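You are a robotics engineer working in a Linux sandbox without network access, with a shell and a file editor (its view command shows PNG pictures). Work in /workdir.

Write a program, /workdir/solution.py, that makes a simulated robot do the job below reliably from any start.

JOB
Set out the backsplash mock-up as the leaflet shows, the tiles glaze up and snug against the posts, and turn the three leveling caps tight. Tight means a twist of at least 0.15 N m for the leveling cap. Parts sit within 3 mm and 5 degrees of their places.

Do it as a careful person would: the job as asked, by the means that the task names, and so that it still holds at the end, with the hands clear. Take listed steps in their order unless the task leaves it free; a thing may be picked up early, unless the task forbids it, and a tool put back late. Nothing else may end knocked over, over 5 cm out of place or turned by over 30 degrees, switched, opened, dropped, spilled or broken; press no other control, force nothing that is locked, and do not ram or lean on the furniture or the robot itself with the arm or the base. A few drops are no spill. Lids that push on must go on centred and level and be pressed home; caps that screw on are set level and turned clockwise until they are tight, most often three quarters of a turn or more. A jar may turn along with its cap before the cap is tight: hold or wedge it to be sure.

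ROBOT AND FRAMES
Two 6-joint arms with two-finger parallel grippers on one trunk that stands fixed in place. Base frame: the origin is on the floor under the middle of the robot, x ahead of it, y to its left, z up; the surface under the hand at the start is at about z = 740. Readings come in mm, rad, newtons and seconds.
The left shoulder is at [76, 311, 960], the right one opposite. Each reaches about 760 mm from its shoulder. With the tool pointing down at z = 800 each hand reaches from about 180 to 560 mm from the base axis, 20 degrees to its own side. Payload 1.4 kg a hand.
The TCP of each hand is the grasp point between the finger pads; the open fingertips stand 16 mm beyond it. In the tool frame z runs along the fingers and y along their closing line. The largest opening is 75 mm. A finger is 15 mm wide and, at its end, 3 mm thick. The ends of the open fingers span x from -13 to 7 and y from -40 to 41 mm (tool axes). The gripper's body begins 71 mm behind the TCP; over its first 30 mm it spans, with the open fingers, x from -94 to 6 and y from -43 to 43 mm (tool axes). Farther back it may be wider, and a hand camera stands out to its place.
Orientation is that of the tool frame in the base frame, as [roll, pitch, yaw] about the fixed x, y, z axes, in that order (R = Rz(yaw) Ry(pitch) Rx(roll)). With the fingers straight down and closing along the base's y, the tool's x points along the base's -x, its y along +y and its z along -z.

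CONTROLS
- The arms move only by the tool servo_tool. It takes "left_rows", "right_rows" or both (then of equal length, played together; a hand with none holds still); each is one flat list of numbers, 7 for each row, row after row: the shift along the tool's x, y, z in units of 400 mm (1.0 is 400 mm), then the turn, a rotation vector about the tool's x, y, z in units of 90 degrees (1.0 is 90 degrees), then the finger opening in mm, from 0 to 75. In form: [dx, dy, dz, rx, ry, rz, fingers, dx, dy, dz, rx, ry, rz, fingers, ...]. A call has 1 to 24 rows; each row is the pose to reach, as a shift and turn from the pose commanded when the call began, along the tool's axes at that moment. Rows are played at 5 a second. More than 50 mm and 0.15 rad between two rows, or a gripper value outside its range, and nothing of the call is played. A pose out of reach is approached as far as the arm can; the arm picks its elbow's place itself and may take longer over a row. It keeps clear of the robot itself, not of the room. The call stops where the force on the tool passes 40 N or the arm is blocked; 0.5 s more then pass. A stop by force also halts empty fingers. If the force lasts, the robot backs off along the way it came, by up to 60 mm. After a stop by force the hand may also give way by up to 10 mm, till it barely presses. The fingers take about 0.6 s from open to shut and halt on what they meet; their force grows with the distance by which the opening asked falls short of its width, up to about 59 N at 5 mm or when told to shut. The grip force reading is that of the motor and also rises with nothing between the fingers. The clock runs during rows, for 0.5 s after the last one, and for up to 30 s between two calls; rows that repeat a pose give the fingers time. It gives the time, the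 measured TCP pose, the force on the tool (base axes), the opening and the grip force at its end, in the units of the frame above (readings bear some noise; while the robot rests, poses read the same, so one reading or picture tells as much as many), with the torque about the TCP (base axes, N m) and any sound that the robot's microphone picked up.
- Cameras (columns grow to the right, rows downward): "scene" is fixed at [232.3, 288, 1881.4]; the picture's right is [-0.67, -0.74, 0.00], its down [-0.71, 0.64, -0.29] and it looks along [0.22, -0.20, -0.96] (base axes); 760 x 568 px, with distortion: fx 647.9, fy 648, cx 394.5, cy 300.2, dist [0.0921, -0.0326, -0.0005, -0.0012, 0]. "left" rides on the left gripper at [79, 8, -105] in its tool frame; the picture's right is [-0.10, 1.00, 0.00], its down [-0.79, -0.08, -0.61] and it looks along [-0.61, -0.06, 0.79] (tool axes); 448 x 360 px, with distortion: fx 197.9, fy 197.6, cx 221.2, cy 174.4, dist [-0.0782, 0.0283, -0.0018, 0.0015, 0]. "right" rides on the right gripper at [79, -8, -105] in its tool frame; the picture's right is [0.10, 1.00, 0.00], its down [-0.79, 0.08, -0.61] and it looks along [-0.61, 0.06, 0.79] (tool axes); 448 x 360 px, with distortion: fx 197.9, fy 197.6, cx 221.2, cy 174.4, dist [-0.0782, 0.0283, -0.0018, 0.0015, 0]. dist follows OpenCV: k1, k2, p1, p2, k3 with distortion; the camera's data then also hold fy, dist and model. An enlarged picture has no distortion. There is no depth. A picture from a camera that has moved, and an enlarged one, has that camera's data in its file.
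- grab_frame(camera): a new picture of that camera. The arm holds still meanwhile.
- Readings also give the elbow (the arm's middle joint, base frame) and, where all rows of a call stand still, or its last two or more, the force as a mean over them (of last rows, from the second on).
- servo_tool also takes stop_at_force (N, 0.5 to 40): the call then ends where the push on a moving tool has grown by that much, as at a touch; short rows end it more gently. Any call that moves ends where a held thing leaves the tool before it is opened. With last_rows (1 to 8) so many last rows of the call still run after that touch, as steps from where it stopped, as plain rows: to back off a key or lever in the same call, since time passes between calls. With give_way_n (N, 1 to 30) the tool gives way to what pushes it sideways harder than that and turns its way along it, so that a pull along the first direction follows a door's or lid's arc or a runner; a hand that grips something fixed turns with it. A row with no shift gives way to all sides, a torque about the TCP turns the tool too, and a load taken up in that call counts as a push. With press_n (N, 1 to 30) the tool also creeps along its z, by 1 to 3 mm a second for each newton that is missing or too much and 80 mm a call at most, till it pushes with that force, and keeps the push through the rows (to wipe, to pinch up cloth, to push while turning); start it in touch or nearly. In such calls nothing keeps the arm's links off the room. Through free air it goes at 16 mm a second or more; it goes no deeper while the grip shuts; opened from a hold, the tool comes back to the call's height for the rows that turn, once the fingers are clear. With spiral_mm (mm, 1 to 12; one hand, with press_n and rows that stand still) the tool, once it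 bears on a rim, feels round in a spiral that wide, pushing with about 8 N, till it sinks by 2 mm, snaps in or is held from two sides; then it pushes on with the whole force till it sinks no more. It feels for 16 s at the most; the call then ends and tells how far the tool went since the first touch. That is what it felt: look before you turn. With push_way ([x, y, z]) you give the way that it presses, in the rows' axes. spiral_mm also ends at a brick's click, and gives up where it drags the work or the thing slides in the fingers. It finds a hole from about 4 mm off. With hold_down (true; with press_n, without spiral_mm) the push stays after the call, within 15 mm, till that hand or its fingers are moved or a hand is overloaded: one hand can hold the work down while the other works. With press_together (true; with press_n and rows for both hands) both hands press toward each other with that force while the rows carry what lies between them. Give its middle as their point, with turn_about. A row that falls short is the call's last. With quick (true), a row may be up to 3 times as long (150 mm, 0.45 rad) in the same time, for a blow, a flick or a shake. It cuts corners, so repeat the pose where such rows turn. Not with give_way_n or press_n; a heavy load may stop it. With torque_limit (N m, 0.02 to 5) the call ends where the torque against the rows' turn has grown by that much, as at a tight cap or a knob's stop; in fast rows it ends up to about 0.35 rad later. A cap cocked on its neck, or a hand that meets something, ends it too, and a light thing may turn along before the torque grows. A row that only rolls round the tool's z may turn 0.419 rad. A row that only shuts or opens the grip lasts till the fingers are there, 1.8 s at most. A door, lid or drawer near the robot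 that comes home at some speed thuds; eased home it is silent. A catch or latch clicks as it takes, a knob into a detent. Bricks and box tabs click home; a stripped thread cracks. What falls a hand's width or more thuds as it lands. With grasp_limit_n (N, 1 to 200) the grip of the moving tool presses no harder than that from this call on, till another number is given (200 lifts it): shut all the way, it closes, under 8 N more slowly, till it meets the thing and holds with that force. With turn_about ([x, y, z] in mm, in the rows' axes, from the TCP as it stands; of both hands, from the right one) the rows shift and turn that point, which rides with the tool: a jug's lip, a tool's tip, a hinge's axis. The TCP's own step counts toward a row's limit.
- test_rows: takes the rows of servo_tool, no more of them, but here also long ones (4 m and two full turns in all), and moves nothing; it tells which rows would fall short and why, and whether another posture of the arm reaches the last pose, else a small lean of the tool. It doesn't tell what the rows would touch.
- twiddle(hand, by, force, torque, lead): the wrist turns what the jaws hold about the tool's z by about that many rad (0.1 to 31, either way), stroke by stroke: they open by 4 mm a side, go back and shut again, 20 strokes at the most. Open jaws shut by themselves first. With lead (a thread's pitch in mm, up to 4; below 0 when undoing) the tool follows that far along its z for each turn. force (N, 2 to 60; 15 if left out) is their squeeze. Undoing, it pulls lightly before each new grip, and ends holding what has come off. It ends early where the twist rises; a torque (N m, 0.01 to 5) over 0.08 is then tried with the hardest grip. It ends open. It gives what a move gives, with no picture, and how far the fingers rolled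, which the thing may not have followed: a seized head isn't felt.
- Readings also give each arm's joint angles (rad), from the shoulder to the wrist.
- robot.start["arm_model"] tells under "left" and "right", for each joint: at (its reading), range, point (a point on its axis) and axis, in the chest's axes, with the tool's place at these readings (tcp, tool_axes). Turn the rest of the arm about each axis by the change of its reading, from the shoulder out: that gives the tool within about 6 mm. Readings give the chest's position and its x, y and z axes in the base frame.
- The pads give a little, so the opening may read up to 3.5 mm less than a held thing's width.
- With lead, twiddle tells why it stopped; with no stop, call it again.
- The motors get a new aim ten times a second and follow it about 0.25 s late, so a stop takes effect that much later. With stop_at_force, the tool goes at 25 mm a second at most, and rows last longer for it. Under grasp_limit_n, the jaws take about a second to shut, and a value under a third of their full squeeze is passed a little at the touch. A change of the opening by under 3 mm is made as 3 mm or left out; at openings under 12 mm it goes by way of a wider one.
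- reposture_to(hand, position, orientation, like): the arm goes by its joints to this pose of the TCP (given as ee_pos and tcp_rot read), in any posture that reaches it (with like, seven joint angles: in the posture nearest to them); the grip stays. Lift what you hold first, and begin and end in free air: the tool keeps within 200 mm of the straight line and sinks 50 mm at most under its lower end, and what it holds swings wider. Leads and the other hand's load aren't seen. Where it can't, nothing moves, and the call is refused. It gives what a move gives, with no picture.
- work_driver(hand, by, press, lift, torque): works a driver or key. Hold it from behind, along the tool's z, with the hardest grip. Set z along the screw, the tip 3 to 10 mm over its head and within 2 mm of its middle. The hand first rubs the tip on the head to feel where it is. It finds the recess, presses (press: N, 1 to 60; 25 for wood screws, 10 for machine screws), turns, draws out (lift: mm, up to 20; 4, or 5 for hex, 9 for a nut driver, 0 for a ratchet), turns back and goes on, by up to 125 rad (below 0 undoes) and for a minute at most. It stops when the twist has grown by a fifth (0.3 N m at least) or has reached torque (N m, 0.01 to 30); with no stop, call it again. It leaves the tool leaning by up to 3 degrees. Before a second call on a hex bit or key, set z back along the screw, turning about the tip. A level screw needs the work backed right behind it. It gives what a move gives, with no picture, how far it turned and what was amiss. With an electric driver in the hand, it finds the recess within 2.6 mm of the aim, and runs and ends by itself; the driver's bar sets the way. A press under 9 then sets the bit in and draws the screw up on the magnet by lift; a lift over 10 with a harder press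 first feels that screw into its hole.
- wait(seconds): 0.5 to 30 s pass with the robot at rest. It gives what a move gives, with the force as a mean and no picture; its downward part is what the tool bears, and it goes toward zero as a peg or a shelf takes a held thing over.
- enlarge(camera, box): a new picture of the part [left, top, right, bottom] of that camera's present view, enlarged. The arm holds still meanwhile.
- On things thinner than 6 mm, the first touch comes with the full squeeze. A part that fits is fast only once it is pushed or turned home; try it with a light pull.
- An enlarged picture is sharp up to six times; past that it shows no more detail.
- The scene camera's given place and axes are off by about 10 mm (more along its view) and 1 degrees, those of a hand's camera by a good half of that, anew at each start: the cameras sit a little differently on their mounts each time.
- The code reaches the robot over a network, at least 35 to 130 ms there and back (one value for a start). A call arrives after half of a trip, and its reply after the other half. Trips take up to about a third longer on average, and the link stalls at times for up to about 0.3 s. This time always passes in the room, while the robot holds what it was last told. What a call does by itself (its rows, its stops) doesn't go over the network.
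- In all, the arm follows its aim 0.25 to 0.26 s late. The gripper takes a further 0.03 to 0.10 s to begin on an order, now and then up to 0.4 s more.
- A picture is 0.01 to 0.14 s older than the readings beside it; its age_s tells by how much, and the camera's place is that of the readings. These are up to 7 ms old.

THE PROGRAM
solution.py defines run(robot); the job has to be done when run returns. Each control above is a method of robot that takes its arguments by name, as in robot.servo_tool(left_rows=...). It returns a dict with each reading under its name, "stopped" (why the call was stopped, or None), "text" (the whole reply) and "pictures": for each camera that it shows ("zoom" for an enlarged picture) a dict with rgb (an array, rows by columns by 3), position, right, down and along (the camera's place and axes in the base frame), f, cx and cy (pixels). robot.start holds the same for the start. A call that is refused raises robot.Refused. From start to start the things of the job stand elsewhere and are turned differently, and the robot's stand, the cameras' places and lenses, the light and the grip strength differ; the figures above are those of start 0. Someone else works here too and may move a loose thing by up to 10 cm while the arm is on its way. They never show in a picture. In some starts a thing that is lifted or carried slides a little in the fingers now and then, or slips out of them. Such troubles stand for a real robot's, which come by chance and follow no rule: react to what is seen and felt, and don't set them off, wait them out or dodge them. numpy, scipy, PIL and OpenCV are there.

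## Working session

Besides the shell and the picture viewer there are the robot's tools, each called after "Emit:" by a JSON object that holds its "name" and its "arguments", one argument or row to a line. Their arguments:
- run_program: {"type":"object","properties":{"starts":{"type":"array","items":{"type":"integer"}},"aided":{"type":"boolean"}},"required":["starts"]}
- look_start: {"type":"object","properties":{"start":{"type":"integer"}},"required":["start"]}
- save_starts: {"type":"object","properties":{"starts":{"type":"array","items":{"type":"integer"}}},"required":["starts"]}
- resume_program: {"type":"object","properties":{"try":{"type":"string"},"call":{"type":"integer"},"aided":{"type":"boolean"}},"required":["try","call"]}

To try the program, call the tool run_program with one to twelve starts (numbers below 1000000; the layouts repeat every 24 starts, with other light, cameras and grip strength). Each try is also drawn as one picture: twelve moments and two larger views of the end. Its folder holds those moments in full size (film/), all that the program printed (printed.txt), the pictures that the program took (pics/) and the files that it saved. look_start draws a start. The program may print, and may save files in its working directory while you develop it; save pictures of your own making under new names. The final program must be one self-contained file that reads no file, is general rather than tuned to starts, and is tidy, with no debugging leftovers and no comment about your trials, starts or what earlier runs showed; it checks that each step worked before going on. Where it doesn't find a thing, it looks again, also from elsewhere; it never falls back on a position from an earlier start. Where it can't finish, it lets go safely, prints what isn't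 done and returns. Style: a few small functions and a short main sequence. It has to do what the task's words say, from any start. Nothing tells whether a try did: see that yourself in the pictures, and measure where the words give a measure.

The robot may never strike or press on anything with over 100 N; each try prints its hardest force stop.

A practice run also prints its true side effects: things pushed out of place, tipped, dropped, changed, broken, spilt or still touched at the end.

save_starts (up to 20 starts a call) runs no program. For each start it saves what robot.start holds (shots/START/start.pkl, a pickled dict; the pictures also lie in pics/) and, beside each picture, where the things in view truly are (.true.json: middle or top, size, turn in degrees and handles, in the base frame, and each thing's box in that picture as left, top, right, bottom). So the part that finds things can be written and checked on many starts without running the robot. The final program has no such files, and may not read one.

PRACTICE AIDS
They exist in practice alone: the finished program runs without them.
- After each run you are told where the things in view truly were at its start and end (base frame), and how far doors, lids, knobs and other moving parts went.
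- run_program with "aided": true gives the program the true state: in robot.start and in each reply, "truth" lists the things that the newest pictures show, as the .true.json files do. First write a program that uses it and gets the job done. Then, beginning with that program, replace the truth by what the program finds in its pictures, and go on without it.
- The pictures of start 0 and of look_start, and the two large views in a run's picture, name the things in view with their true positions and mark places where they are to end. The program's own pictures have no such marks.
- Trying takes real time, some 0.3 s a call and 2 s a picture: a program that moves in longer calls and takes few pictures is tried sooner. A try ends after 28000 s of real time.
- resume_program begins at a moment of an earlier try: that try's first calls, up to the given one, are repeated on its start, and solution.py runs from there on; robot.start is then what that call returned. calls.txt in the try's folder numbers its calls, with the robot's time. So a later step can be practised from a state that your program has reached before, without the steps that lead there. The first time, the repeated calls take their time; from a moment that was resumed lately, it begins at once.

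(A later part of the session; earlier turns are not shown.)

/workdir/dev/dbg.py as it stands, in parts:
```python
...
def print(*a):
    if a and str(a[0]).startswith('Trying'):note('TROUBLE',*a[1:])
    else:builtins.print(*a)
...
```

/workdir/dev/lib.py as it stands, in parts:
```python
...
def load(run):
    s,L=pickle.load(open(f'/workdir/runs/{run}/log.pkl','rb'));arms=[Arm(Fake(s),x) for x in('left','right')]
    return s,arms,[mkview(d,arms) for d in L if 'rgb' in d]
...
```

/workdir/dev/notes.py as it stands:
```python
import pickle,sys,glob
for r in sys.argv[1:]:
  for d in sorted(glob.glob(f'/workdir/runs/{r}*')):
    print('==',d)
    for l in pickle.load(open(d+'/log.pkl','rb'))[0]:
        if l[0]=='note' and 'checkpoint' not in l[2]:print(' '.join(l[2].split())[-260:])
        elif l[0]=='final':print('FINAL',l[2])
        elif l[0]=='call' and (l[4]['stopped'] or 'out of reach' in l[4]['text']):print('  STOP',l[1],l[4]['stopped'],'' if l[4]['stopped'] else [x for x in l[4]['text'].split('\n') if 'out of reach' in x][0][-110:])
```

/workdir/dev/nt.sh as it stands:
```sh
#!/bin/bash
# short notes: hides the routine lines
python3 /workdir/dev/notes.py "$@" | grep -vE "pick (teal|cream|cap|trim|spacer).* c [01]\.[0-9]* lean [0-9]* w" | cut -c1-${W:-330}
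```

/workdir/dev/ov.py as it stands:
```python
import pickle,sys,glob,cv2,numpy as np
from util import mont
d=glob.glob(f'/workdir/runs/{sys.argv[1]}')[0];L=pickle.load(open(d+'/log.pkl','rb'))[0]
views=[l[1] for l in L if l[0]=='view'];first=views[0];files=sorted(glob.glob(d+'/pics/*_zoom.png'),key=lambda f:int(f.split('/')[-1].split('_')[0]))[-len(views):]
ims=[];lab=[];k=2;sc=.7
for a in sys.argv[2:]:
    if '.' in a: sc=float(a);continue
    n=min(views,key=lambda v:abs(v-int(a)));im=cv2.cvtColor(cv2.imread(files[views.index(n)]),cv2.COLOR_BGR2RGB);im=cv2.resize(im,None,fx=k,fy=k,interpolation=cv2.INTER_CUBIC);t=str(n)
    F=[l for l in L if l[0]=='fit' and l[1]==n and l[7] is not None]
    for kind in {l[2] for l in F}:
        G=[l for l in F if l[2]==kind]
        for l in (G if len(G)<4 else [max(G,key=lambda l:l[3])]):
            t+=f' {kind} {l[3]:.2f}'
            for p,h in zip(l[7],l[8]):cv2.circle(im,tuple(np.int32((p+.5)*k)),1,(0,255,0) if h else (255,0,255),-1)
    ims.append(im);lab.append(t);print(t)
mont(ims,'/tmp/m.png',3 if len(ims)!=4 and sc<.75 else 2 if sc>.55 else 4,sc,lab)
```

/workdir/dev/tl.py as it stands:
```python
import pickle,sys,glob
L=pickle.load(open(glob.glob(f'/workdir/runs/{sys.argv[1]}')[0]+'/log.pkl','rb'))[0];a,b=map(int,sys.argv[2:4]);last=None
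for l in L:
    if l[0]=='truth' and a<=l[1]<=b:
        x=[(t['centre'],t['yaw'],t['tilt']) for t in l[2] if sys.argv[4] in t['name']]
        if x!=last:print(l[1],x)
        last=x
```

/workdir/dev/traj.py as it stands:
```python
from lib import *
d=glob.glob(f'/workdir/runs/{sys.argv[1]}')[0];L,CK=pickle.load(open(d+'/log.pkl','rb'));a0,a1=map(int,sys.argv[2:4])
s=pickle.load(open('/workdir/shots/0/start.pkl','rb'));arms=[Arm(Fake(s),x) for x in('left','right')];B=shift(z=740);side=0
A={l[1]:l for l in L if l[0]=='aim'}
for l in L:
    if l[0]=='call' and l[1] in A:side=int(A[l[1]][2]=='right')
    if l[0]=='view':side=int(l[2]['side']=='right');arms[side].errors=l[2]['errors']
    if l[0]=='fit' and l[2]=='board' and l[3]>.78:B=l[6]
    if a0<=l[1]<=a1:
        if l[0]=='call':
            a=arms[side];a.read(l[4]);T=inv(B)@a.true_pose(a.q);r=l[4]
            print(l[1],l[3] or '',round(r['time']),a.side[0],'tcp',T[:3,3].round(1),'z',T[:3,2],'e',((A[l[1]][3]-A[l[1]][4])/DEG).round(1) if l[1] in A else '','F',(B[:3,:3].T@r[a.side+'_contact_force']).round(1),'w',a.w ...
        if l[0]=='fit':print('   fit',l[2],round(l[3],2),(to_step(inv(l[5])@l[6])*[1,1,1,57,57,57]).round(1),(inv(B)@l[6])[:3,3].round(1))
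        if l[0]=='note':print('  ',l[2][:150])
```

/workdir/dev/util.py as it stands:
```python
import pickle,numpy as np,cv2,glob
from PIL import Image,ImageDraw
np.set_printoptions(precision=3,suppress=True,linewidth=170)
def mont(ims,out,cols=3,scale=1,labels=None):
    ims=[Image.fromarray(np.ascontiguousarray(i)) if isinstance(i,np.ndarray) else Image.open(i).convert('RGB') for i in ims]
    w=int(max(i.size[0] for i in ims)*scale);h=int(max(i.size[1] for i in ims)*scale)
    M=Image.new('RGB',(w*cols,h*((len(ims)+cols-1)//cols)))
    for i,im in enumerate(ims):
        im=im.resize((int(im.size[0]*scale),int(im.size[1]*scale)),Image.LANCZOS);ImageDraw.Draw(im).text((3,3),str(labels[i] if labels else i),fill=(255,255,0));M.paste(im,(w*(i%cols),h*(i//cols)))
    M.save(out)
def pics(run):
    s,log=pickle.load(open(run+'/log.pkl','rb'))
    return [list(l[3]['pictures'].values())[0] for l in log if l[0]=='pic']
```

Emit:
{"name": "run_program", "arguments": {
  "starts": [2,9,11,0,8,10],
  "aided": true
}}

```text
start 2: the program ran to its end; ended at 1955 s after 953 calls; force stops 0; side effects: none; picture: runs/036_start2/film.png
truly, at the start (base frame, mm): tile mock-up board middle [468.0, -120.0, 769.0], turned -90.0 degrees; cream half tile middle [557.0, -482.0, 745.0], turned -92.0 degrees; teal subway tile middle [311.0, 109.0, 745.0], turned 104.0 degrees; teal subway tile middle [474.0, 283.0, 745.0], turned 130.0 degrees; cream half tile middle [457.0, -454.0, 745.0], turned -92.0 degrees; teal subway tile middle [604.0, 217.0, 745.0], turned 57.0 degrees; cream subway tile middle [460.0, 145.0, 745.0], turned -119.0 degrees; teal subway tile middle [280.0, 292.0, 745.0], turned 140.0 degrees; joint spacer middle [266.0, -288.0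, 752.0], turned 54.0 degrees; joint spacer middle [732.0, -482.0, 752.0], turned -59.0 degrees; edge trim middle [636.0, -259.0, 745.0], turned -96.0 degrees; leveling cap middle [250.0, -224.0, 757.0], turned 5.0 degrees; leveling cap middle [283.0, -368.0, 757.0], turned 31.0 degrees; leveling cap middle [359.0, -487.0, 757.0], turned -165.0 degrees
truly, at the end (base frame, mm): tile mock-up board middle [466.0, -121.0, 769.0], turned -90.0 degrees; cream half tile middle [493.0, -251.0, 769.0], turned 90.0 degrees; teal subway tile middle [493.0, -69.0, 769.0], turned 90.0 degrees; teal subway tile middle [494.0, -173.0, 769.0], turned 89.0 degrees; cream half tile middle [493.0, 9.0, 769.0], turned 90.0 degrees; teal subway tile middle [439.0, -16.0, 769.0], turned -90.0 degrees; cream subway tile middle [439.0, -126.0, 769.0], turned 90.0 degrees; teal subway tile middle [439.0, -230.0, 769.0], turned -90.0 degrees; joint spacer middle [436.0, -178.0, 778.0], turned 90.0 degrees; joint spacer middle [435.0, -70.0, 778.0], turned -90.0 degrees; edge trim middle [407.0, -121.0, 769.0], turned 90.0 degrees; leveling cap middle [466.0, -225.0, 791.0], turned -103.0 degrees; leveling cap middle [466.0, -17.0, 791.0], turned 155.0 degrees; leveling cap middle [466.0, -121.0, 791.0], turned -50.0 degrees
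calls 952 t 1954.5

start 9: the program ran to its end; ended at 2098 s after 1017 calls; force stops 0; side effects: none; picture: runs/036_start9/film.png
truly, at the start (base frame, mm): tile mock-up board middle [538.0, 36.0, 769.0], turned -91.0 degrees; cream half tile middle [645.0, -331.0, 745.0], turned 34.0 degrees; teal subway tile middle [365.0, 175.0, 745.0], turned -126.0 degrees; teal subway tile middle [605.0, 514.0, 745.0], turned -76.0 degrees; cream half tile middle [512.0, -328.0, 745.0], turned -71.0 degrees; teal subway tile middle [730.0, 336.0, 745.0], turned -28.0 degrees; cream subway tile middle [457.0, 299.0, 745.0], turned -79.0 degrees; teal subway tile middle [293.0, 352.0, 745.0], turned -33.0 degrees; joint spacer middle [425.0, -70.0, 752.0], turned 92.0 degrees; joint spacer middle [472.0, -417.0, 752.0], turned 127.0 degrees; edge trim middle [693.0, -2.0, 745.0], turned -88.0 degrees; leveling cap middle [352.0, -126.0, 757.0], turned -142.0 degrees; leveling cap middle [432.0, -211.0, 757.0], turned 88.0 degrees; leveling cap middle [397.0, -378.0, 757.0], turned 32.0 degrees
truly, at the end (base frame, mm): tile mock-up board middle [537.0, 35.0, 769.0], turned -91.0 degrees; cream half tile middle [562.0, -95.0, 769.0], turned 89.0 degrees; teal subway tile middle [565.0, 87.0, 769.0], turned 89.0 degrees; teal subway tile middle [508.0, -71.0, 769.0], turned 90.0 degrees; cream half tile middle [566.0, 165.0, 769.0], turned 90.0 degrees; teal subway tile middle [512.0, 141.0, 769.0], turned -91.0 degrees; cream subway tile middle [510.0, 36.0, 769.0], turned -91.0 degrees; teal subway tile middle [563.0, -17.0, 769.0], turned -91.0 degrees; joint spacer middle [510.0, 89.0, 778.0], turned 88.0 degrees; joint spacer middle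 [506.0, -17.0, 778.0], turned 89.0 degrees; edge trim middle [478.0, 36.0, 769.0], turned 89.0 degrees; leveling cap middle [537.0, 35.0, 793.0], turned 63.0 degrees; leveling cap middle [539.0, 139.0, 793.0], turned -35.0 degrees; leveling cap middle [535.0, -69.0, 791.0], turned -172.0 degrees
calls 1016 t 2097.9

start 11: the program ran to its end; ended at 1126 s after 594 calls; force stops 0; side effects: none; picture: runs/036_start11/film.png
truly, at the start (base frame, mm): tile mock-up board middle [488.0, -70.0, 769.0], turned -97.0 degrees; cream half tile middle [712.0, -556.0, 745.0], turned 117.0 degrees; teal subway tile middle [383.0, 234.0, 745.0], turned -90.0 degrees; teal subway tile middle [486.0, 347.0, 745.0], turned -85.0 degrees; cream half tile middle [538.0, -552.0, 745.0], turned -81.0 degrees; teal subway tile middle [679.0, 276.0, 745.0], turned 132.0 degrees; cream subway tile middle [538.0, 204.0, 745.0], turned -85.0 degrees; teal subway tile middle [320.0, 377.0, 745.0], turned 62.0 degrees; joint spacer middle [601.0, -435.0, 752.0], turned 124.0 degrees; joint spacer middle [666.0, -287.0, 752.0], turned 105.0 degrees; edge trim middle [653.0, -77.0, 745.0], turned -89.0 degrees; leveling cap middle [417.0, -304.0, 757.0], turned -60.0 degrees; leveling cap middle [492.0, -363.0, 757.0], turned 177.0 degrees; leveling cap middle [448.0, -436.0, 757.0], turned -160.0 degrees
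truly, at the end (base frame, mm): tile mock-up board middle [488.0, -70.0, 769.0], turned -97.0 degrees; cream half tile middle [500.0, -202.0, 769.0], turned -97.0 degrees; teal subway tile middle [521.0, -21.0, 769.0], turned -96.0 degrees; teal subway tile middle [509.0, -125.0, 769.0], turned -97.0 degrees; cream half tile middle [529.0, 57.0, 769.0], turned 84.0 degrees; teal subway tile middle [449.0, -171.0, 769.0], turned 83.0 degrees; cream subway tile middle [461.0, -68.0, 769.0], turned -97.0 degrees; teal subway tile middle [473.0, 37.0, 769.0], turned -96.0 degrees; joint spacer middle [452.0, -119.0, 778.0], turned 85.0 degrees; joint spacer middle [464.0, -16.0, 778.0], turned 83.0 degrees; edge trim middle [428.0, -63.0, 769.0], turned -97.0 degrees; leveling cap middle [417.0, -304.0, 757.0], turned -60.0 degrees; leveling cap middle [492.0, -363.0, 757.0], turned 177.0 degrees; leveling cap middle [448.0, -436.0, 757.0], turned -160.0 degrees
Stopped: the trim at (0, -60) on the board is not in place.  Not done: the trim at (0, -60) on the board; the cap at (0, 0) on the board; the cap at (-104, 0) on the board; the cap at (104, 0) on the board.
calls 593 t 1125.8

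start 0: the program ran to its end; ended at 1018 s after 530 calls; force stops 0; side effects: none; picture: runs/036_start0/film.png
truly, at the start (base frame, mm): tile mock-up board middle [477.0, 31.0, 769.0], turned -95.0 degrees; cream half tile middle [697.0, -362.0, 745.0], turned -111.0 degrees; teal subway tile middle [284.0, 285.0, 745.0], turned -13.0 degrees; teal subway tile middle [610.0, 473.0, 745.0], turned -100.0 degrees; cream half tile middle [477.0, -342.0, 745.0], turned -80.0 degrees; teal subway tile middle [642.0, 271.0, 745.0], turned 9.0 degrees; cream subway tile middle [499.0, 312.0, 745.0], turned -57.0 degrees; teal subway tile middle [496.0, 516.0, 745.0], turned -154.0 degrees; joint spacer middle [687.0, -270.0, 752.0], turned -119.0 degrees; joint spacer middle [308.0, -391.0, 752.0], turned 157.0 degrees; edge trim middle [307.0, -77.0, 745.0], turned -102.0 degrees; leveling cap middle [391.0, -272.0, 757.0], turned 101.0 degrees; leveling cap middle [388.0, -363.0, 757.0], turned 162.0 degrees; leveling cap middle [407.0, -437.0, 757.0], turned -70.0 degrees
truly, at the end (base frame, mm): tile mock-up board middle [477.0, 31.0, 769.0], turned -95.0 degrees; cream half tile middle [493.0, -101.0, 769.0], turned -95.0 degrees; teal subway tile middle [460.0, 138.0, 769.0], turned 84.0 degrees; teal subway tile middle [441.0, -72.0, 769.0], turned 85.0 degrees; cream half tile middle [515.0, 158.0, 769.0], turned 85.0 degrees; teal subway tile middle [509.0, 80.0, 769.0], turned -94.0 degrees; cream subway tile middle [450.0, 32.0, 769.0], turned -96.0 degrees; teal subway tile middle [499.0, -23.0, 769.0], turned 85.0 degrees; joint spacer middle [453.0, 86.0, 778.0], turned -96.0 degrees; joint spacer middle [443.0, -20.0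, 778.0], turned -95.0 degrees; edge trim middle [418.0, 36.0, 769.0], turned -95.0 degrees; leveling cap middle [391.0, -272.0, 757.0], turned 101.0 degrees; leveling cap middle [388.0, -363.0, 757.0], turned 162.0 degrees; leveling cap middle [407.0, -437.0, 757.0], turned -70.0 degrees
Stopped: the trim at (0, -60) on the board is not in place.  Not done: the trim at (0, -60) on the board; the cap at (0, 0) on the board; the cap at (-104, 0) on the board; the cap at (104, 0) on the board.
calls 529 t 1018.0

start 8: the program ran to its end; ended at 2004 s after 951 calls; force stops 0; side effects: none; picture: runs/036_start8/film.png
truly, at the start (base frame, mm): tile mock-up board middle [468.0, 80.0, 769.0], turned -90.0 degrees; cream half tile middle [698.0, -276.0, 745.0], turned -120.0 degrees; teal subway tile middle [311.0, 274.0, 745.0], turned 49.0 degrees; teal subway tile middle [445.0, 581.0, 745.0], turned 45.0 degrees; cream half tile middle [473.0, -310.0, 745.0], turned -112.0 degrees; teal subway tile middle [637.0, 293.0, 745.0], turned -129.0 degrees; cream subway tile middle [505.0, 336.0, 745.0], turned -72.0 degrees; teal subway tile middle [268.0, 491.0, 745.0], turned 68.0 degrees; joint spacer middle [356.0, -60.0, 752.0], turned 48.0 degrees; joint spacer middle [409.0, -204.0, 752.0], turned -90.0 degrees; edge trim middle [599.0, 5.0, 745.0], turned -81.0 degrees; leveling cap middle [272.0, -139.0, 757.0], turned -54.0 degrees; leveling cap middle [362.0, -217.0, 757.0], turned -79.0 degrees; leveling cap middle [401.0, -307.0, 757.0], turned -63.0 degrees
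truly, at the end (base frame, mm): tile mock-up board middle [466.0, 80.0, 769.0], turned -90.0 degrees; cream half tile middle [495.0, -50.0, 769.0], turned -89.0 degrees; teal subway tile middle [493.0, 27.0, 769.0], turned -90.0 degrees; teal subway tile middle [493.0, 131.0, 769.0], turned -90.0 degrees; cream half tile middle [493.0, 209.0, 769.0], turned 89.0 degrees; teal subway tile middle [439.0, -25.0, 769.0], turned 90.0 degrees; cream subway tile middle [439.0, 79.0, 769.0], turned 90.0 degrees; teal subway tile middle [439.0, 185.0, 769.0], turned 90.0 degrees; joint spacer middle [436.0, 28.0, 778.0], turned 90.0 degrees; joint spacer middle [434.0, 131.0, 778.0], turned -91.0 degrees; edge trim middle [406.0, 79.0, 769.0], turned -90.0 degrees; leveling cap middle [466.0, 80.0, 791.0], turned -21.0 degrees; leveling cap middle [466.0, 184.0, 791.0], turned -51.0 degrees; leveling cap middle [466.0, -24.0, 791.0], turned 84.0 degrees
calls 950 t 2003.7

start 10: the program ran to its end; ended at 962 s after 490 calls; force stops 0; side effects: none; picture: runs/036_start10/film.png
truly, at the start (base frame, mm): tile mock-up board middle [490.0, 67.0, 769.0], turned -86.0 degrees; cream half tile middle [558.0, -303.0, 745.0], turned -12.0 degrees; teal subway tile middle [263.0, 313.0, 745.0], turned 67.0 degrees; teal subway tile middle [531.0, 530.0, 745.0], turned 90.0 degrees; cream half tile middle [459.0, -288.0, 745.0], turned -105.0 degrees; teal subway tile middle [640.0, 420.0, 745.0], turned 48.0 degrees; cream subway tile middle [467.0, 392.0, 745.0], turned -73.0 degrees; teal subway tile middle [242.0, 531.0, 745.0], turned -76.0 degrees; joint spacer middle [262.0, -175.0, 752.0], turned 74.0 degrees; joint spacer middle [721.0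, -322.0, 752.0], turned 0.0 degrees; edge trim middle [632.0, 18.0, 745.0], turned -84.0 degrees; leveling cap middle [335.0, -44.0, 757.0], turned -132.0 degrees; leveling cap middle [385.0, -198.0, 757.0], turned 158.0 degrees; leveling cap middle [347.0, -313.0, 757.0], turned -55.0 degrees
truly, at the end (base frame, mm): tile mock-up board middle [490.0, 67.0, 769.0], turned -86.0 degrees; cream half tile middle [526.0, -60.0, 769.0], turned 94.0 degrees; teal subway tile middle [455.0, 171.0, 769.0], turned -86.0 degrees; teal subway tile middle [521.0, 18.0, 769.0], turned -86.0 degrees; cream half tile middle [507.0, 199.0, 769.0], turned 95.0 degrees; teal subway tile middle [470.0, -39.0, 769.0], turned -86.0 degrees; cream subway tile middle [463.0, 66.0, 769.0], turned 94.0 degrees; teal subway tile middle [513.0, 121.0, 769.0], turned 94.0 degrees; joint spacer middle [463.0, 14.0, 778.0], turned 94.0 degrees; joint spacer middle [457.0, 119.0, 778.0], turned 94.0 degrees; edge trim middle [430.0, 63.0, 769.0], turned -86.0 degrees; leveling cap middle [335.0, -44.0, 757.0], turned -132.0 degrees; leveling cap middle [385.0, -198.0, 757.0], turned 158.0 degrees; leveling cap middle [347.0, -313.0, 757.0], turned -55.0 degrees
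Stopped: the trim at (0, -60) on the board is not in place.  Not done: the trim at (0, -60) on the board; the cap at (0, 0) on the board; the cap at (-104, 0) on the board; the cap at (104, 0) on the board.
calls 489 t 961.9
```

```bash
cd /workdir/dev; for k in 0 10 11; do W=170 ./nt.sh 036_start$k | grep "==\|ends\|trim\|FINAL" | grep -v "out of reach"; done;  python3 notes.py 036 | grep "TROUBLE\|==" | uniq -c -f2 | cut -c1-150
```

```text
== /workdir/runs/036_start0
[483 t904] ends True [ 2.1 -0.3 -2. 0.5 -0.2 0.3] true-me [ 1. -2.1 2. -0.5 0. ]
[511 t963] ends True [-1.7 3.1 -3.9] [-1.7 2.6 -4.7] true-me [ 1.8 -2.1 4.3 0.1 0. ]
[519 t983] ends True [-1.6 2.6 -3. ] [-1.6 2.5 -4.6] true-me [ 1.7 -1.7 3.8 0. 0. ]
[527 t1004] ends True [-1.7 2.7 -3.3] [-1.7 2.5 -4.5] true-me [ 1.8 -1.8 3.9 0. 0. ]
FINAL te 0.4,0.8,z0,1 | te -0.1,-0.2,z0,0 | ha -0.0,-0.0,z0,0 | ha 0.3,0.6,z0,0 | cr 1.4,-0.2,z0,-1 | te -1.1,0.5,z0,-1 | te 1.7,-0.1,z0,0 | sp -0.4,1.3,z2,-1 | sp 1.5,0.
== /workdir/runs/036_start10
[440 t865] ends True [ 0.8 -1.8 -0.3 0.4 0.1 0.1] true-me [-1.1 0.1 0.5 0.4 0. ]
[447 t880] pick trim l c 2.54 lean 46 w 12.90 [ 1.8 0. 2.3 -0. -0.1 0. ]
[474 t927] ends True [ 1.1 3.1 -3.9] [ 1.1 1.8 -1.6] true-me [-1.3 -2.6 2.8 0.2 0. ]
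[480 t936] ends True [ 1.1 2.7 -3.4] [ 1.1 1.8 -1.7] true-me [-1.3 -2.4 2.5 0.2 0. ]
[486 t945] ends True [ 1.2 3.7 -3.3] [1.1 1.6 0.2] true-me [-1.4 -2.8 1.5 0.4 0. ]
FINAL te -0.3,-0.1,z0,0 | te -1.0,0.7,z0,0 | ha -0.7,-0.6,z0,1 | ha -0.6,0.3,z0,0 | cr -0.9,-0.2,z0,0 | te -2.2,-0.9,z0,0 | te 0.3,-0.5,z0,0 | sp -1.9,0.7,z2,0 | sp -1.3,
== /workdir/runs/036_start11
[504 t934] ends True [ 1.2 0.7 0.3 -0.2 0.1 -0. ] true-me [-1.1 -0.2 -0.8 0.1 0. ]
[504 t934] examine trim True [656.7 -76.2] vs exp [6.9 0.4 0.1]
[514 t956] drag trim r to [639.6 -86.6] got [634.2 -87.4]
[518 t964] ends True [ 0.3 -0.3 -0.5 0.1 -0. 0.3] true-me [-1.1 -0.5 -0.1 -0.2 0. ]
[518 t964] examine trim True [639. -83.4] vs exp [ 3.9 -4.9 0.5]
[527 t983] drag trim r to [ 639.6 -103.4] got [ 636. -115.5]
[531 t989] ends True [ 3.1 0.4 -0.7 0.2 -0. 0.3] true-me [-0.6 -0.3 0.1 -0. 0. ]
[531 t989] examine trim True [ 639. -106.9] vs exp [ 8.6 -3.2 0. ]
[542 t1013] drag trim r to [ 625.2 -121.3] got [ 620.7 -128. ]
[546 t1020] ends True [ 2.1 -0.5 -0.5 0.1 -0. 0.5] true-me [-1.1 -0.5 -0.1 -0.2 0. ]
[556 t1042] pick trim r c 2.46 lean 37 w 13.10 [-0.7 -0. 0.6 0. 0.3 0. ]
[577 t1083] ends True [ 0.1 2.6 -2.8] [ 0.1 2.7 -4.1] true-me [ 0.2 -3. 3.4 -0. 0. ]
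[584 t1097] ends True [-0.5 0.6 0.2] [-0.6 3.2 -4.7] true-me [ 0.9 -2.3 2.2 -0.5 0. ]
[591 t1111] ends True [ 1.5 5.1 -3.9] [ 1.5 4.8 -4.9] true-me [-1.1 -5.3 4.4 0.1 0. ]
FINAL te -0.7,-0.0,z0,1 | te 0.0,0.7,z0,0 | ha -1.3,-1.6,z0,1 | ha -0.2,1.2,z0,0 | cr 1.3,-0.2,z0,0 | te -0.4,-1.1,z0,1 | te 1.0,0.4,z0,0 | sp 1.6,-0.4,z2,0 | sp 0.7,0.2,
      1 == /workdir/runs/036_start0
      7 [527 t1004] TROUBLE the trim is out of reach
      1 == /workdir/runs/036_start10
      7 [486 t945] TROUBLE the trim is out of reach
      1 == /workdir/runs/036_start11
      1 [196 t384] TROUBLE the right hand does not come to rest where it should
      7 [591 t1111] TROUBLE the trim is out of reach
      1 == /workdir/runs/036_start2
      2 [119 t236] TROUBLE the teal tile is not in the fingers
      1 [472 t903] TROUBLE the right hand does not come to rest where it should
      2 == /workdir/runs/036_start8
```

```bash
cd /workdir/dev; W=200 ./nt.sh 036_start2 | grep -v "checkpoint\|plan_turn" | awk '/cream/{f=1} f' | cut -c1-250; W=250 ./nt.sh 036_start9 | grep "tighten\|FINAL\|lower_into\|STOP"
```

```text
[258 t522] inspect cream tile [ 0. -27.] [ 0.2 -19.7 -0.3 -0.2] true-me [ 0.8 -0.5 0.3 0.2 0. ]
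[265 t534] push [0 1] [('r', 64)]
[268 t538] inspect cream tile [ 0. -27.] [ 1.2 -0.8 -0.2 0. ] true-me [ 0.8 -0.4 0.2 -0. 0. ]
[278 t553] push [-1. 0.] [('r', 22)]
[281 t556] inspect cream tile [ 0. -27.] [-1.3 -0.7 -0.1 0.1] true-me [ 0.3 -0.5 0.1 -0.1 0. ]
[290 t570] push [1. 0.] [('r', 18)]
[293 t573] inspect cream tile [ 0. -27.] [ 0. -0.7 -0.2 0.2] true-me [-0. -0.5 0.2 -0.2 0. ]
[314 t616] inspect teal tile [-105. -27.] [ -6.5 -21.9 -0.1 -1. ] true-me [ 1.1 -0.3 0.1 -0. 0. ]
[327 t635] push [0 1] [('l', 63)]
[330 t639] inspect teal tile [-105. -27.] [-7.6 -1.1 -0.1 0.3] true-me [ 0.2 -0.1 0.1 -0.3 0. ]
[338 t652] push [0 1] [('l', 24)]
[341 t655] inspect teal tile [-105. -27.] [-7.8 0.1 -0.1 -0.1] true-me [ 0.4 -0.3 0.1 0.1 0. ]
[352 t674] push [1. 0.] [('l', 32)]
[355 t678] inspect teal tile [-105. -27.] [-0.8 0.2 -0.1 0.1] true-me [ 0.4 -0.4 0.1 -0.1 0. ]
[364 t695] pick teal tile l c 2.50 lean 5 stage w 49.20 [-0.9 0. 0. 0. -0.2 0. ]
[384 t744] held [0.93] [-2.2 0.3 0. -0.1 -1.2 -0.5]
[395 t760] inspect teal tile [105. -27.] [ 4.6 -19.3 -0.2 0. ] true-me [ 0.8 -0.9 0.2 -0. 0. ]
[404 t774] push [0 1] [('r', 61)]
[407 t779] inspect teal tile [105. -27.] [ 5.5 0.1 0. -0.3] true-me [ 0.9 -0.3 -0. 0.3 0. ]
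[416 t792] push [-1. 0.] [('r', 28)]
[419 t794] inspect teal tile [105. -27.] [ 0.2 -0.3 0. -0.5] true-me [ 0.2 0.1 -0. -0.5 0. ]
[435 t838] find_joint [50. 54.9]
[442 t848] lower_into 5.03 [ 52.7 -30.6 5. ] [-1. -0.3 -0.1]
[448 t855] inspect teal tile [105. -27.] [ 0.5 -0.3 -0. -0.4] true-me [-0.1 0.1 0. 0.4 0. ]
[451 t858] inspect spacer [ 52. -30.] [ 0.4 0. 0.1 -0.4] true-me [ 1.3 -0. 0.2 0.4 0. ]
[472 t903] TROUBLE the right hand does not come to rest where it should
[482 t921] pick spacer r c 5.43 lean 55 w 10.80 [-1.5 0. -0.1 0. -0.3 0. ]
[487 t927] find_joint [-56.7 -50. ]
[495 t939] lower_into 4.72 [-52.4 -30.5 5.1] [-0.8 -0.4 -0.5]
[504 t953] inspect teal tile [-105. -27.] [-0.4 -0.6 0.2 -0.1] true-me [-0. 0.4 -0.2 0.1 0. ]
[507 t957] inspect spacer [-52. -30.] [0.2 4.5 0. 4.3] true-me [ 1.1 -0.5 0.3 0.7 0. ]
[518 t971] find_joint [-55. -50.]
[529 t987] lower_into 5.89 [-50.6 -30.9 4.1] [-1.1 -0.7 -0. ]
[538 t1000] inspect teal tile [-105. -27.] [-0.3 -0.6 0.2 -0.1] true-me [-0.1 0.4 -0.2 0.1 0. ]
[541 t1004] inspect spacer [-52. -30.] [ 1.3 -0.5 0. 0.1] true-me [ 1. -0.5 0.3 -0.1 0. ]
[545 t1011] ends True [-2.9 -0. -0.4 0.1 -0. 0.3] true-me [-1.3 0.6 -0.6 -0.3 0. ]
[572 t1064] ends True [-0.6 0.9 -1.6] [-0.6 1.2 -3.1] true-me [ 1.6 -1. 2.4 -0.1 0. ]
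[592 t1116] held [0.48, 0.93] [ 0.3 1.2 -6.1 2.2 -1.2 -0.1]
[605 t1132] lower_into 10.60 [ 0.7 -3. 23.4] [-1.5 -0.1 -0.1]
  STOP 691 stopped in row 10 (right hand): the torque grew by the amount asked; the commanded pose is now the measured one 
[700 t1375] tighten 11.9/11 10.3/10 9.2/9 8.0/8 6.7/7 5.5/5 4.1/4 3.5/3 1.7/2 f 0.4/0 f 0.6/0 T true 0.00 -50.00 0
[712 t1405] held [0.65] [-0.5 -0. -2.3 0.5 0. 0. ]
[723 t1418] lower_into 4.14 [-104.9 1.8 29.9] [0.3 0.4 1.4]
[725 t1419] held [0.85] [ 0.5 1.5 -1.7 0.9 -0.3 0. ]
[737 t1436] lower_into 5.88 [-103.4 -0.9 28.1] [-0.5 -0.6 1.3]
  STOP 829 stopped in row 22 (right hand): the torque grew by the amount asked; the commanded pose is now the measured one 
[838 t1686] tighten 11.7/12 9.6/10 8.9/9 7.4/8 5.9/7 4.2/5 3.5/4 2.3/3 f 1.2/2 f 0.0/0 f 0.0/0 T true 0.00 155.00 0
[847 t1704] held [0.88] [ 0.4 0.6 -1.6 -0.4 -0. -0. ]
[854 t1712] lower_into 7.16 [105.5 -4.4 26.8] [-1.7 -0.9 0.3]
  STOP 940 stopped in row 11 (right hand): the torque grew by the amount asked; the commanded pose is now the measured one 
[949 t1945] tighten 11.9/11 10.9/10 9.6/9 7.9/8 7.3/7 5.4/5 4.3/4 3.5/3 2.1/2 f 0.5/0 f 0.0/0 T true 0.00 -103.00 0
FINAL te 0.0,0.2,z0,0 | te 0.0,1.2,z0,-1 | ha -0.2,0.2,z0,0 | ha 0.2,0.2,z0,0 | cr 5.0,-0.2,z0,0 | te -1.0,-0.2,z0,0 | te 5.0,-0.2,z0,0 | sp 1.3,-1.0,z2,0 | sp 4.7,0.0,z2,0 | tr 0.0,1.0,z0,0 | ca 0.0,
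[450 t854] lower_into 3.37 [ 53.6 -30.7 6.6] [-0.9 -0.4 -0. ]
[486 t902] lower_into 3.26 [ 52.7 -29.8 6.7] [-0.6 0. -0.3]
[533 t971] lower_into 6.42 [-53.6 -31.6 3.5] [-1. 1. -0.]
[705 t1364] lower_into 9.64 [-2.1 -3. 24.3] [-1.1 1.1 1.3]
[795 t1576] tighten 11.9/11 10.9/11 10.0/10 8.8/9 8.0/8 7.2/7 6.7/6 5.6/6 4.9/5 4.0/4 3.0/3 2.5/2 1.5/1 T true 1.00 63.00 0
[813 t1609] lower_into 6.76 [-104.4 -1.7 26.9] [-1.9 0.3 -0.1]
[892 t1807] tighten 12.0/12 9.1/11 7.8/10 7.3/9 5.9/8 6.3/7 4.3/6 5.0/5 3.7/4 2.6/3 1.1/2 T true 2.00 -35.00 0
[912 t1843] lower_into 6.85 [105.2 -3.5 27.1] [-1.1 0. 0.3]
  STOP 1004 stopped in row 16 (right hand): the torque grew by the amount asked; the commanded pose is now the measured one 
[1013 t2089] tighten 11.7/11 11.0/10 10.0/9 8.6/8 7.8/7 8.1/6 6.1/5 4.8/4 4.0/3 2.4/2 f 1.9/1 f 0.3/0 f 0.3/0 T true 0.00 -172.00 0
FINAL te -0.5,0.3,z0,0 | te -0.5,0.1,z0,0 | ha -0.7,-0.1,z0,1 | ha -0.3,0.5,z0,0 | cr -0.5,-0.2,z0,0 | te -1.5,-0.0,z0,0 | te 2.5,-0.3,z0,1 | sp -1.2,2.1,z2,-1 | sp 0.2,-0.1,z2,0 | tr 0.0,1.0,z0,0 | ca 0.0,0.0,z11 | ca -0.0,0.2,z12 | ca 0.0,-0.2,z10
```

```bash
cd /workdir/dev; python3 tl.py 036_start2 430 960 "cream sub"; python3 tl.py 036_start2 430 960 "board";  python3 traj.py 036_start2 553 566 | cut -c1-180; python3 notes.py 036_start9 | grep plan_turn;  python3 traj.py 036_start9 876 892 | cut -c1-230
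```

```text
433 [([441.0, -120.0, 769.0], 90.0, 0)]
500 [([441.0, -122.0, 769.0], 90.0, 0)]
516 [([441.0, -126.0, 769.0], 90.0, 0)]
773 [([440.0, -126.0, 769.0], 90.0, 0)]
943 [([439.0, -126.0, 769.0], 90.0, 0)]
433 [([468.0, -120.0, 769.0], -90.0, 0)]
746 [([468.0, -121.0, 769.0], -90.0, 0)]
766 [([467.0, -121.0, 769.0], -90.0, 0)]
916 [([466.0, -121.0, 769.0], -90.0, 0)]
553  1026 r tcp [140.3 158.7  10.1] z [ 0.02  0.18 -0.98] e [ 0.1 -0.7 -1.5  0.4  0.1  0.1] F [-0.4 13.5 -3.2] w 13.3 q [ 0.    1.15 -0.69  0.87 -0.03  1.73] 
   [553 t1026] pick trim r c 1.65 lean 12  w 13.30  [-0.2  0.   1.3  0.  -0.2 -0. ]
554  1032 r tcp [38.6 19.4 83.2] z [-0.02  0.07 -1.  ] e  F [-2.4  7.7 -2.3] w 13.3 q [ 0.3   0.83 -0.41  1.03 -0.01  0.37] 
555  1037 r tcp [ -0.8 -65.5  42.3] z [ 0.01 -0.02 -1.  ] e [-0.3 -0.4 -0.4 -0.  -0.5 -0.4] F [ 0.2  0.8 -1.6] w 13.3 q [ 0.6   0.66  0.07  0.81  0.01 -0.92] 
   fit trim 0.96 [ 0.  -0.1  0.8 -0.  -0.2  0.2] [ -0.4 -65.6  21.8]
   fit board 0.98 [ 0.4  2.1 -0.4 -0.1  0.1 -0.4] [0. 0. 0.]
558  1039 r tcp [  2.  -64.5  30.6] z [ 0.01 -0.02 -1.  ] e [-0.1 -0.5 -0.2 -0.2 -0.4  0.2] F [-0.5 -0.5 -0.4] w 13.3 q [ 0.59  0.69  0.08  0.77  0.01 -0.93] 
559  1041 r tcp [  0.1 -60.1  49.8] z [ 0.   -0.01 -1.  ] e [-0.1 -0.4 -0.4  0.4 -0.2 -0.1] F [ 0.4 -2.2 -1.9] w 13.3 q [ 0.59  0.66  0.04  0.83  0.   -0.92] 
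560  1043 r tcp [  0.  -61.2  32.6] z [ 0.01 -0.01 -1.  ] e [-0.1 -0.6 -0.2  0.2 -0.3 -0.2] F [ 0.1  0.2 -1.4] w 13.3 q [ 0.59  0.69  0.06  0.78  0.01 -0.92] 
   fit board 0.98 [-0.5 -0.7 -0.1 -0.1  0.1  0. ] [0. 0. 0.]
562  1046 r tcp [  0.2 -61.2  25.8] z [-0. -0. -1.] e [0.1 0.3 0.2 0.  0.  0.3] F [-0.7  0.2  1.2] w 13.3 q [ 0.59  0.69  0.09  0.74  0.01 -0.93] 
563  1049 r tcp [  1.5 -59.1  25.6] z [ 0.  0. -1.] e [-0.1  0.2 -0.4 -1.4 -0.4 -0.4] F [ 1.4 -2.5  0.5] w 13.3 q [ 0.59  0.7   0.09  0.74  0.   -0.93] 
564  1051 r tcp [  2.4 -60.1  25.7] z [ 0.01 -0.   -1.  ] e [ 0.1 -0.1  0.1 -0.3 -0.2 -0.1] F [ 1.2 -1.7  0.2] w 13.3 q [ 0.58  0.7   0.08  0.74  0.   -0.92] 
565  1052 r tcp [  2.5 -60.2  25.7] z [ 0.01 -0.   -1.  ] e [ 0.1 -0.1  0.  -0.3 -0.2 -0. ] F [ 0.7 -1.3  0.1] w 24.4 q [ 0.58  0.7   0.09  0.74  0.   -0.92] 
566  1054 r tcp [  3.6 -62.   53.9] z [ 0.01 -0.   -1.  ] e [-0.   0.  -0.6  0.4 -0.   0. ] F [-0.1 -1.  -1. ] w 24.4 q [ 0.58  0.64  0.06  0.83  0.   -0.93] 
[711 t1380] plan_turning 1.89 left 11 lean 40
[819 t1625] plan_turning 1.52 left 13 lean 30
[918 t1858] plan_turning 1.52 right 13 lean 30
876 {'torque_limit': 0.25} 1774 l tcp [-116.8   -0.1   43. ] z [ 0.45  0.16 -0.88] e  F [ -1.1 -10.1   1. ] w 25.7 q [-0.26  0.92 -0.39  0.8  -0.37  0.96] 
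877 {'torque_limit': 0.25} 1776 l tcp [-115.8    0.3   43.3] z [ 0.47  0.09 -0.88] e [-0.2 -0.7  1.1 -1.3 -1.4 -0.1] F [ 0.1  1.5 -0.3] w 25.7 q [-0.25  0.97 -0.49  0.93 -0.41  1.13] 
878 {'grasp_limit_n': 200} 1777 l tcp [-114.8    0.3   43.6] z [ 0.48  0.08 -0.88] e [-0.3 -0.8  1.3 -1.4 -0.9 -0.2] F [ 0.2 -0.3 -0.1] w 45.9 q [-0.25  0.97 -0.49  0.93 -0.42  1.13] 
879  1782 l tcp [-100.7   -3.9   42.6] z [-0.32  0.38 -0.87] e [-0.2 -0.6  0.6 -0.4  0.4 -0.1] F [-0.8 -0.6 -1.2] w 45.9 q [-0.43  0.95 -0.44  0.86  0.5  -1.02] 
   fit cap 0.43 [-1.4 -0.8 -0.1  0.1 -0.1 -0. ] [-105.4   -0.8   12.6]
881 {'grasp_limit_n': 12} 1784 l tcp [-102.1   -5.3   42.4] z [-0.33  0.37 -0.87] e [-0.2 -0.6  0.6 -0.8  0.1 -0. ] F [0.1 0.8 0.5] w 25.7 q [-0.43  0.95 -0.44  0.87  0.51 -1.03] 
882 {'torque_limit': 0.25} 1791 l tcp [-116.6   -0.8   41.4] z [ 0.45  0.16 -0.88] e  F [-2.6 -7.7  0.1] w 25.7 q [-0.26  0.91 -0.37  0.79 -0.37  0.96] 
883 {'torque_limit': 0.25} 1793 l tcp [-116.7    0.7   41.7] z [ 0.47  0.09 -0.88] e [-0.3 -0.6  1.  -1.1 -1.7 -0.1] F [-1.  -4.9 -0. ] w 25.7 q [-0.25  0.97 -0.49  0.92 -0.41  1.13] 
884 {'grasp_limit_n': 200} 1794 l tcp [-114.3    0.2   42.4] z [ 0.48  0.08 -0.87] e [-0.2 -0.6  1.  -1.  -0.9 -0.1] F [-0.6 -6.2 -0.6] w 45.5 q [-0.25  0.97 -0.49  0.92 -0.42  1.13] 
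885  1799 l tcp [-99.9  -4.   40.9] z [-0.32  0.38 -0.87] e [-0.  -0.7  0.7 -0.4  0.1  0.1] F [ 4.9  8.6 -0.7] w 45.5 q [-0.43  0.95 -0.44  0.86  0.51 -1.03] 
   fit cap 0.44 [-1.5 -0.7 -0.5  0.1 -0.1 -0. ] [-105.5   -0.7   11.1]
887  1800 l tcp [-101.8   -5.8   41.1] z [-0.33  0.37 -0.87] e [-0.1 -0.8  0.9 -1.2 -0.   0.1] F [3.1 4.3 0.6] w 25.4 q [-0.43  0.95 -0.44  0.88  0.51 -1.03] 
888  1801 l tcp [-102.3   -5.8   41. ] z [-0.32  0.37 -0.87] e [-0.2 -1.3  1.  -0.9 -0.7  2. ] F [ 1.8  3.3 -0.1] w 25.4 q [-0.43  0.95 -0.44  0.87  0.5  -1.01] 
889  1802 l tcp [-102.5   -5.9   41. ] z [-0.32  0.37 -0.87] e [-0.1 -1.2  0.9 -0.9 -0.8  2.3] F [ 1.4  2.1 -0.8] w 25.4 q [-0.43  0.94 -0.43  0.86  0.5  -1.  ] 
890  1804 l tcp [-102.6   -5.9   40.6] z [-0.32  0.37 -0.87] e [-0.  -0.2  0.2 -0.3 -0.1  0.4] F [ -5.3 -10.3  -0.2] w 25.4 q [-0.43  0.95 -0.43  0.86  0.5  -1.  ] 
891  1805 l tcp [-102.7   -5.8   40.8] z [-0.32  0.37 -0.87] e [-0.  -0.2  0.3 -0.4 -0.1  0.5] F [-2.  -4.4  0.1] w 46.5 q [-0.43  0.95 -0.43  0.87  0.5  -1.  ] 
892  1807 l tcp [-102.2   -4.8   71.6] z [-0.32  0.36 -0.87] e [-0.  -0.6  1.3 -1.   0.1  0.1] F [1.6 3.  0.2] w 46.5 q [-0.43  0.92 -0.52  0.98  0.5  -1.01] 
   [892 t1807] tighten 12.0/12 9.1/11 7.8/10 7.3/9 5.9/8 6.3/7 4.3/6 5.0/5 3.7/4 2.6/3 1.1/2 T true 2.00 -35.00 0
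   [892 t1807] checkpoint 11
```

```bash
cd /workdir/dev; python3 ov.py 036_start9 880 886 780 790 1000 1010 .6; python3 - <<'E'
import pickle,glob,numpy as np
for r in sorted(glob.glob('/workdir/runs/03[56]_*')):
    L=pickle.load(open(r+'/log.pkl','rb'))[0];S=[l[3] for l in L if l[0]=='fit' and l[2]=='cap' and 770<l[6][2,3]<788 and l[7] is not None]
    if len(S)>10:print(r[-10:],np.percentile(S,[0,5,25,50]).round(2))
E
```

```text
880 cap 0.43
886 cap 0.44
777 cap 0.88
789 cap 0.90
998 cap 0.73
1007 cap 0.74
035_start3 [0.77 0.77 0.79 0.83]
036_start2 [0.76 0.79 0.81 0.82]
036_start8 [0.75 0.78 0.8  0.82]
036_start9 [0.41 0.43 0.46 0.74]
```

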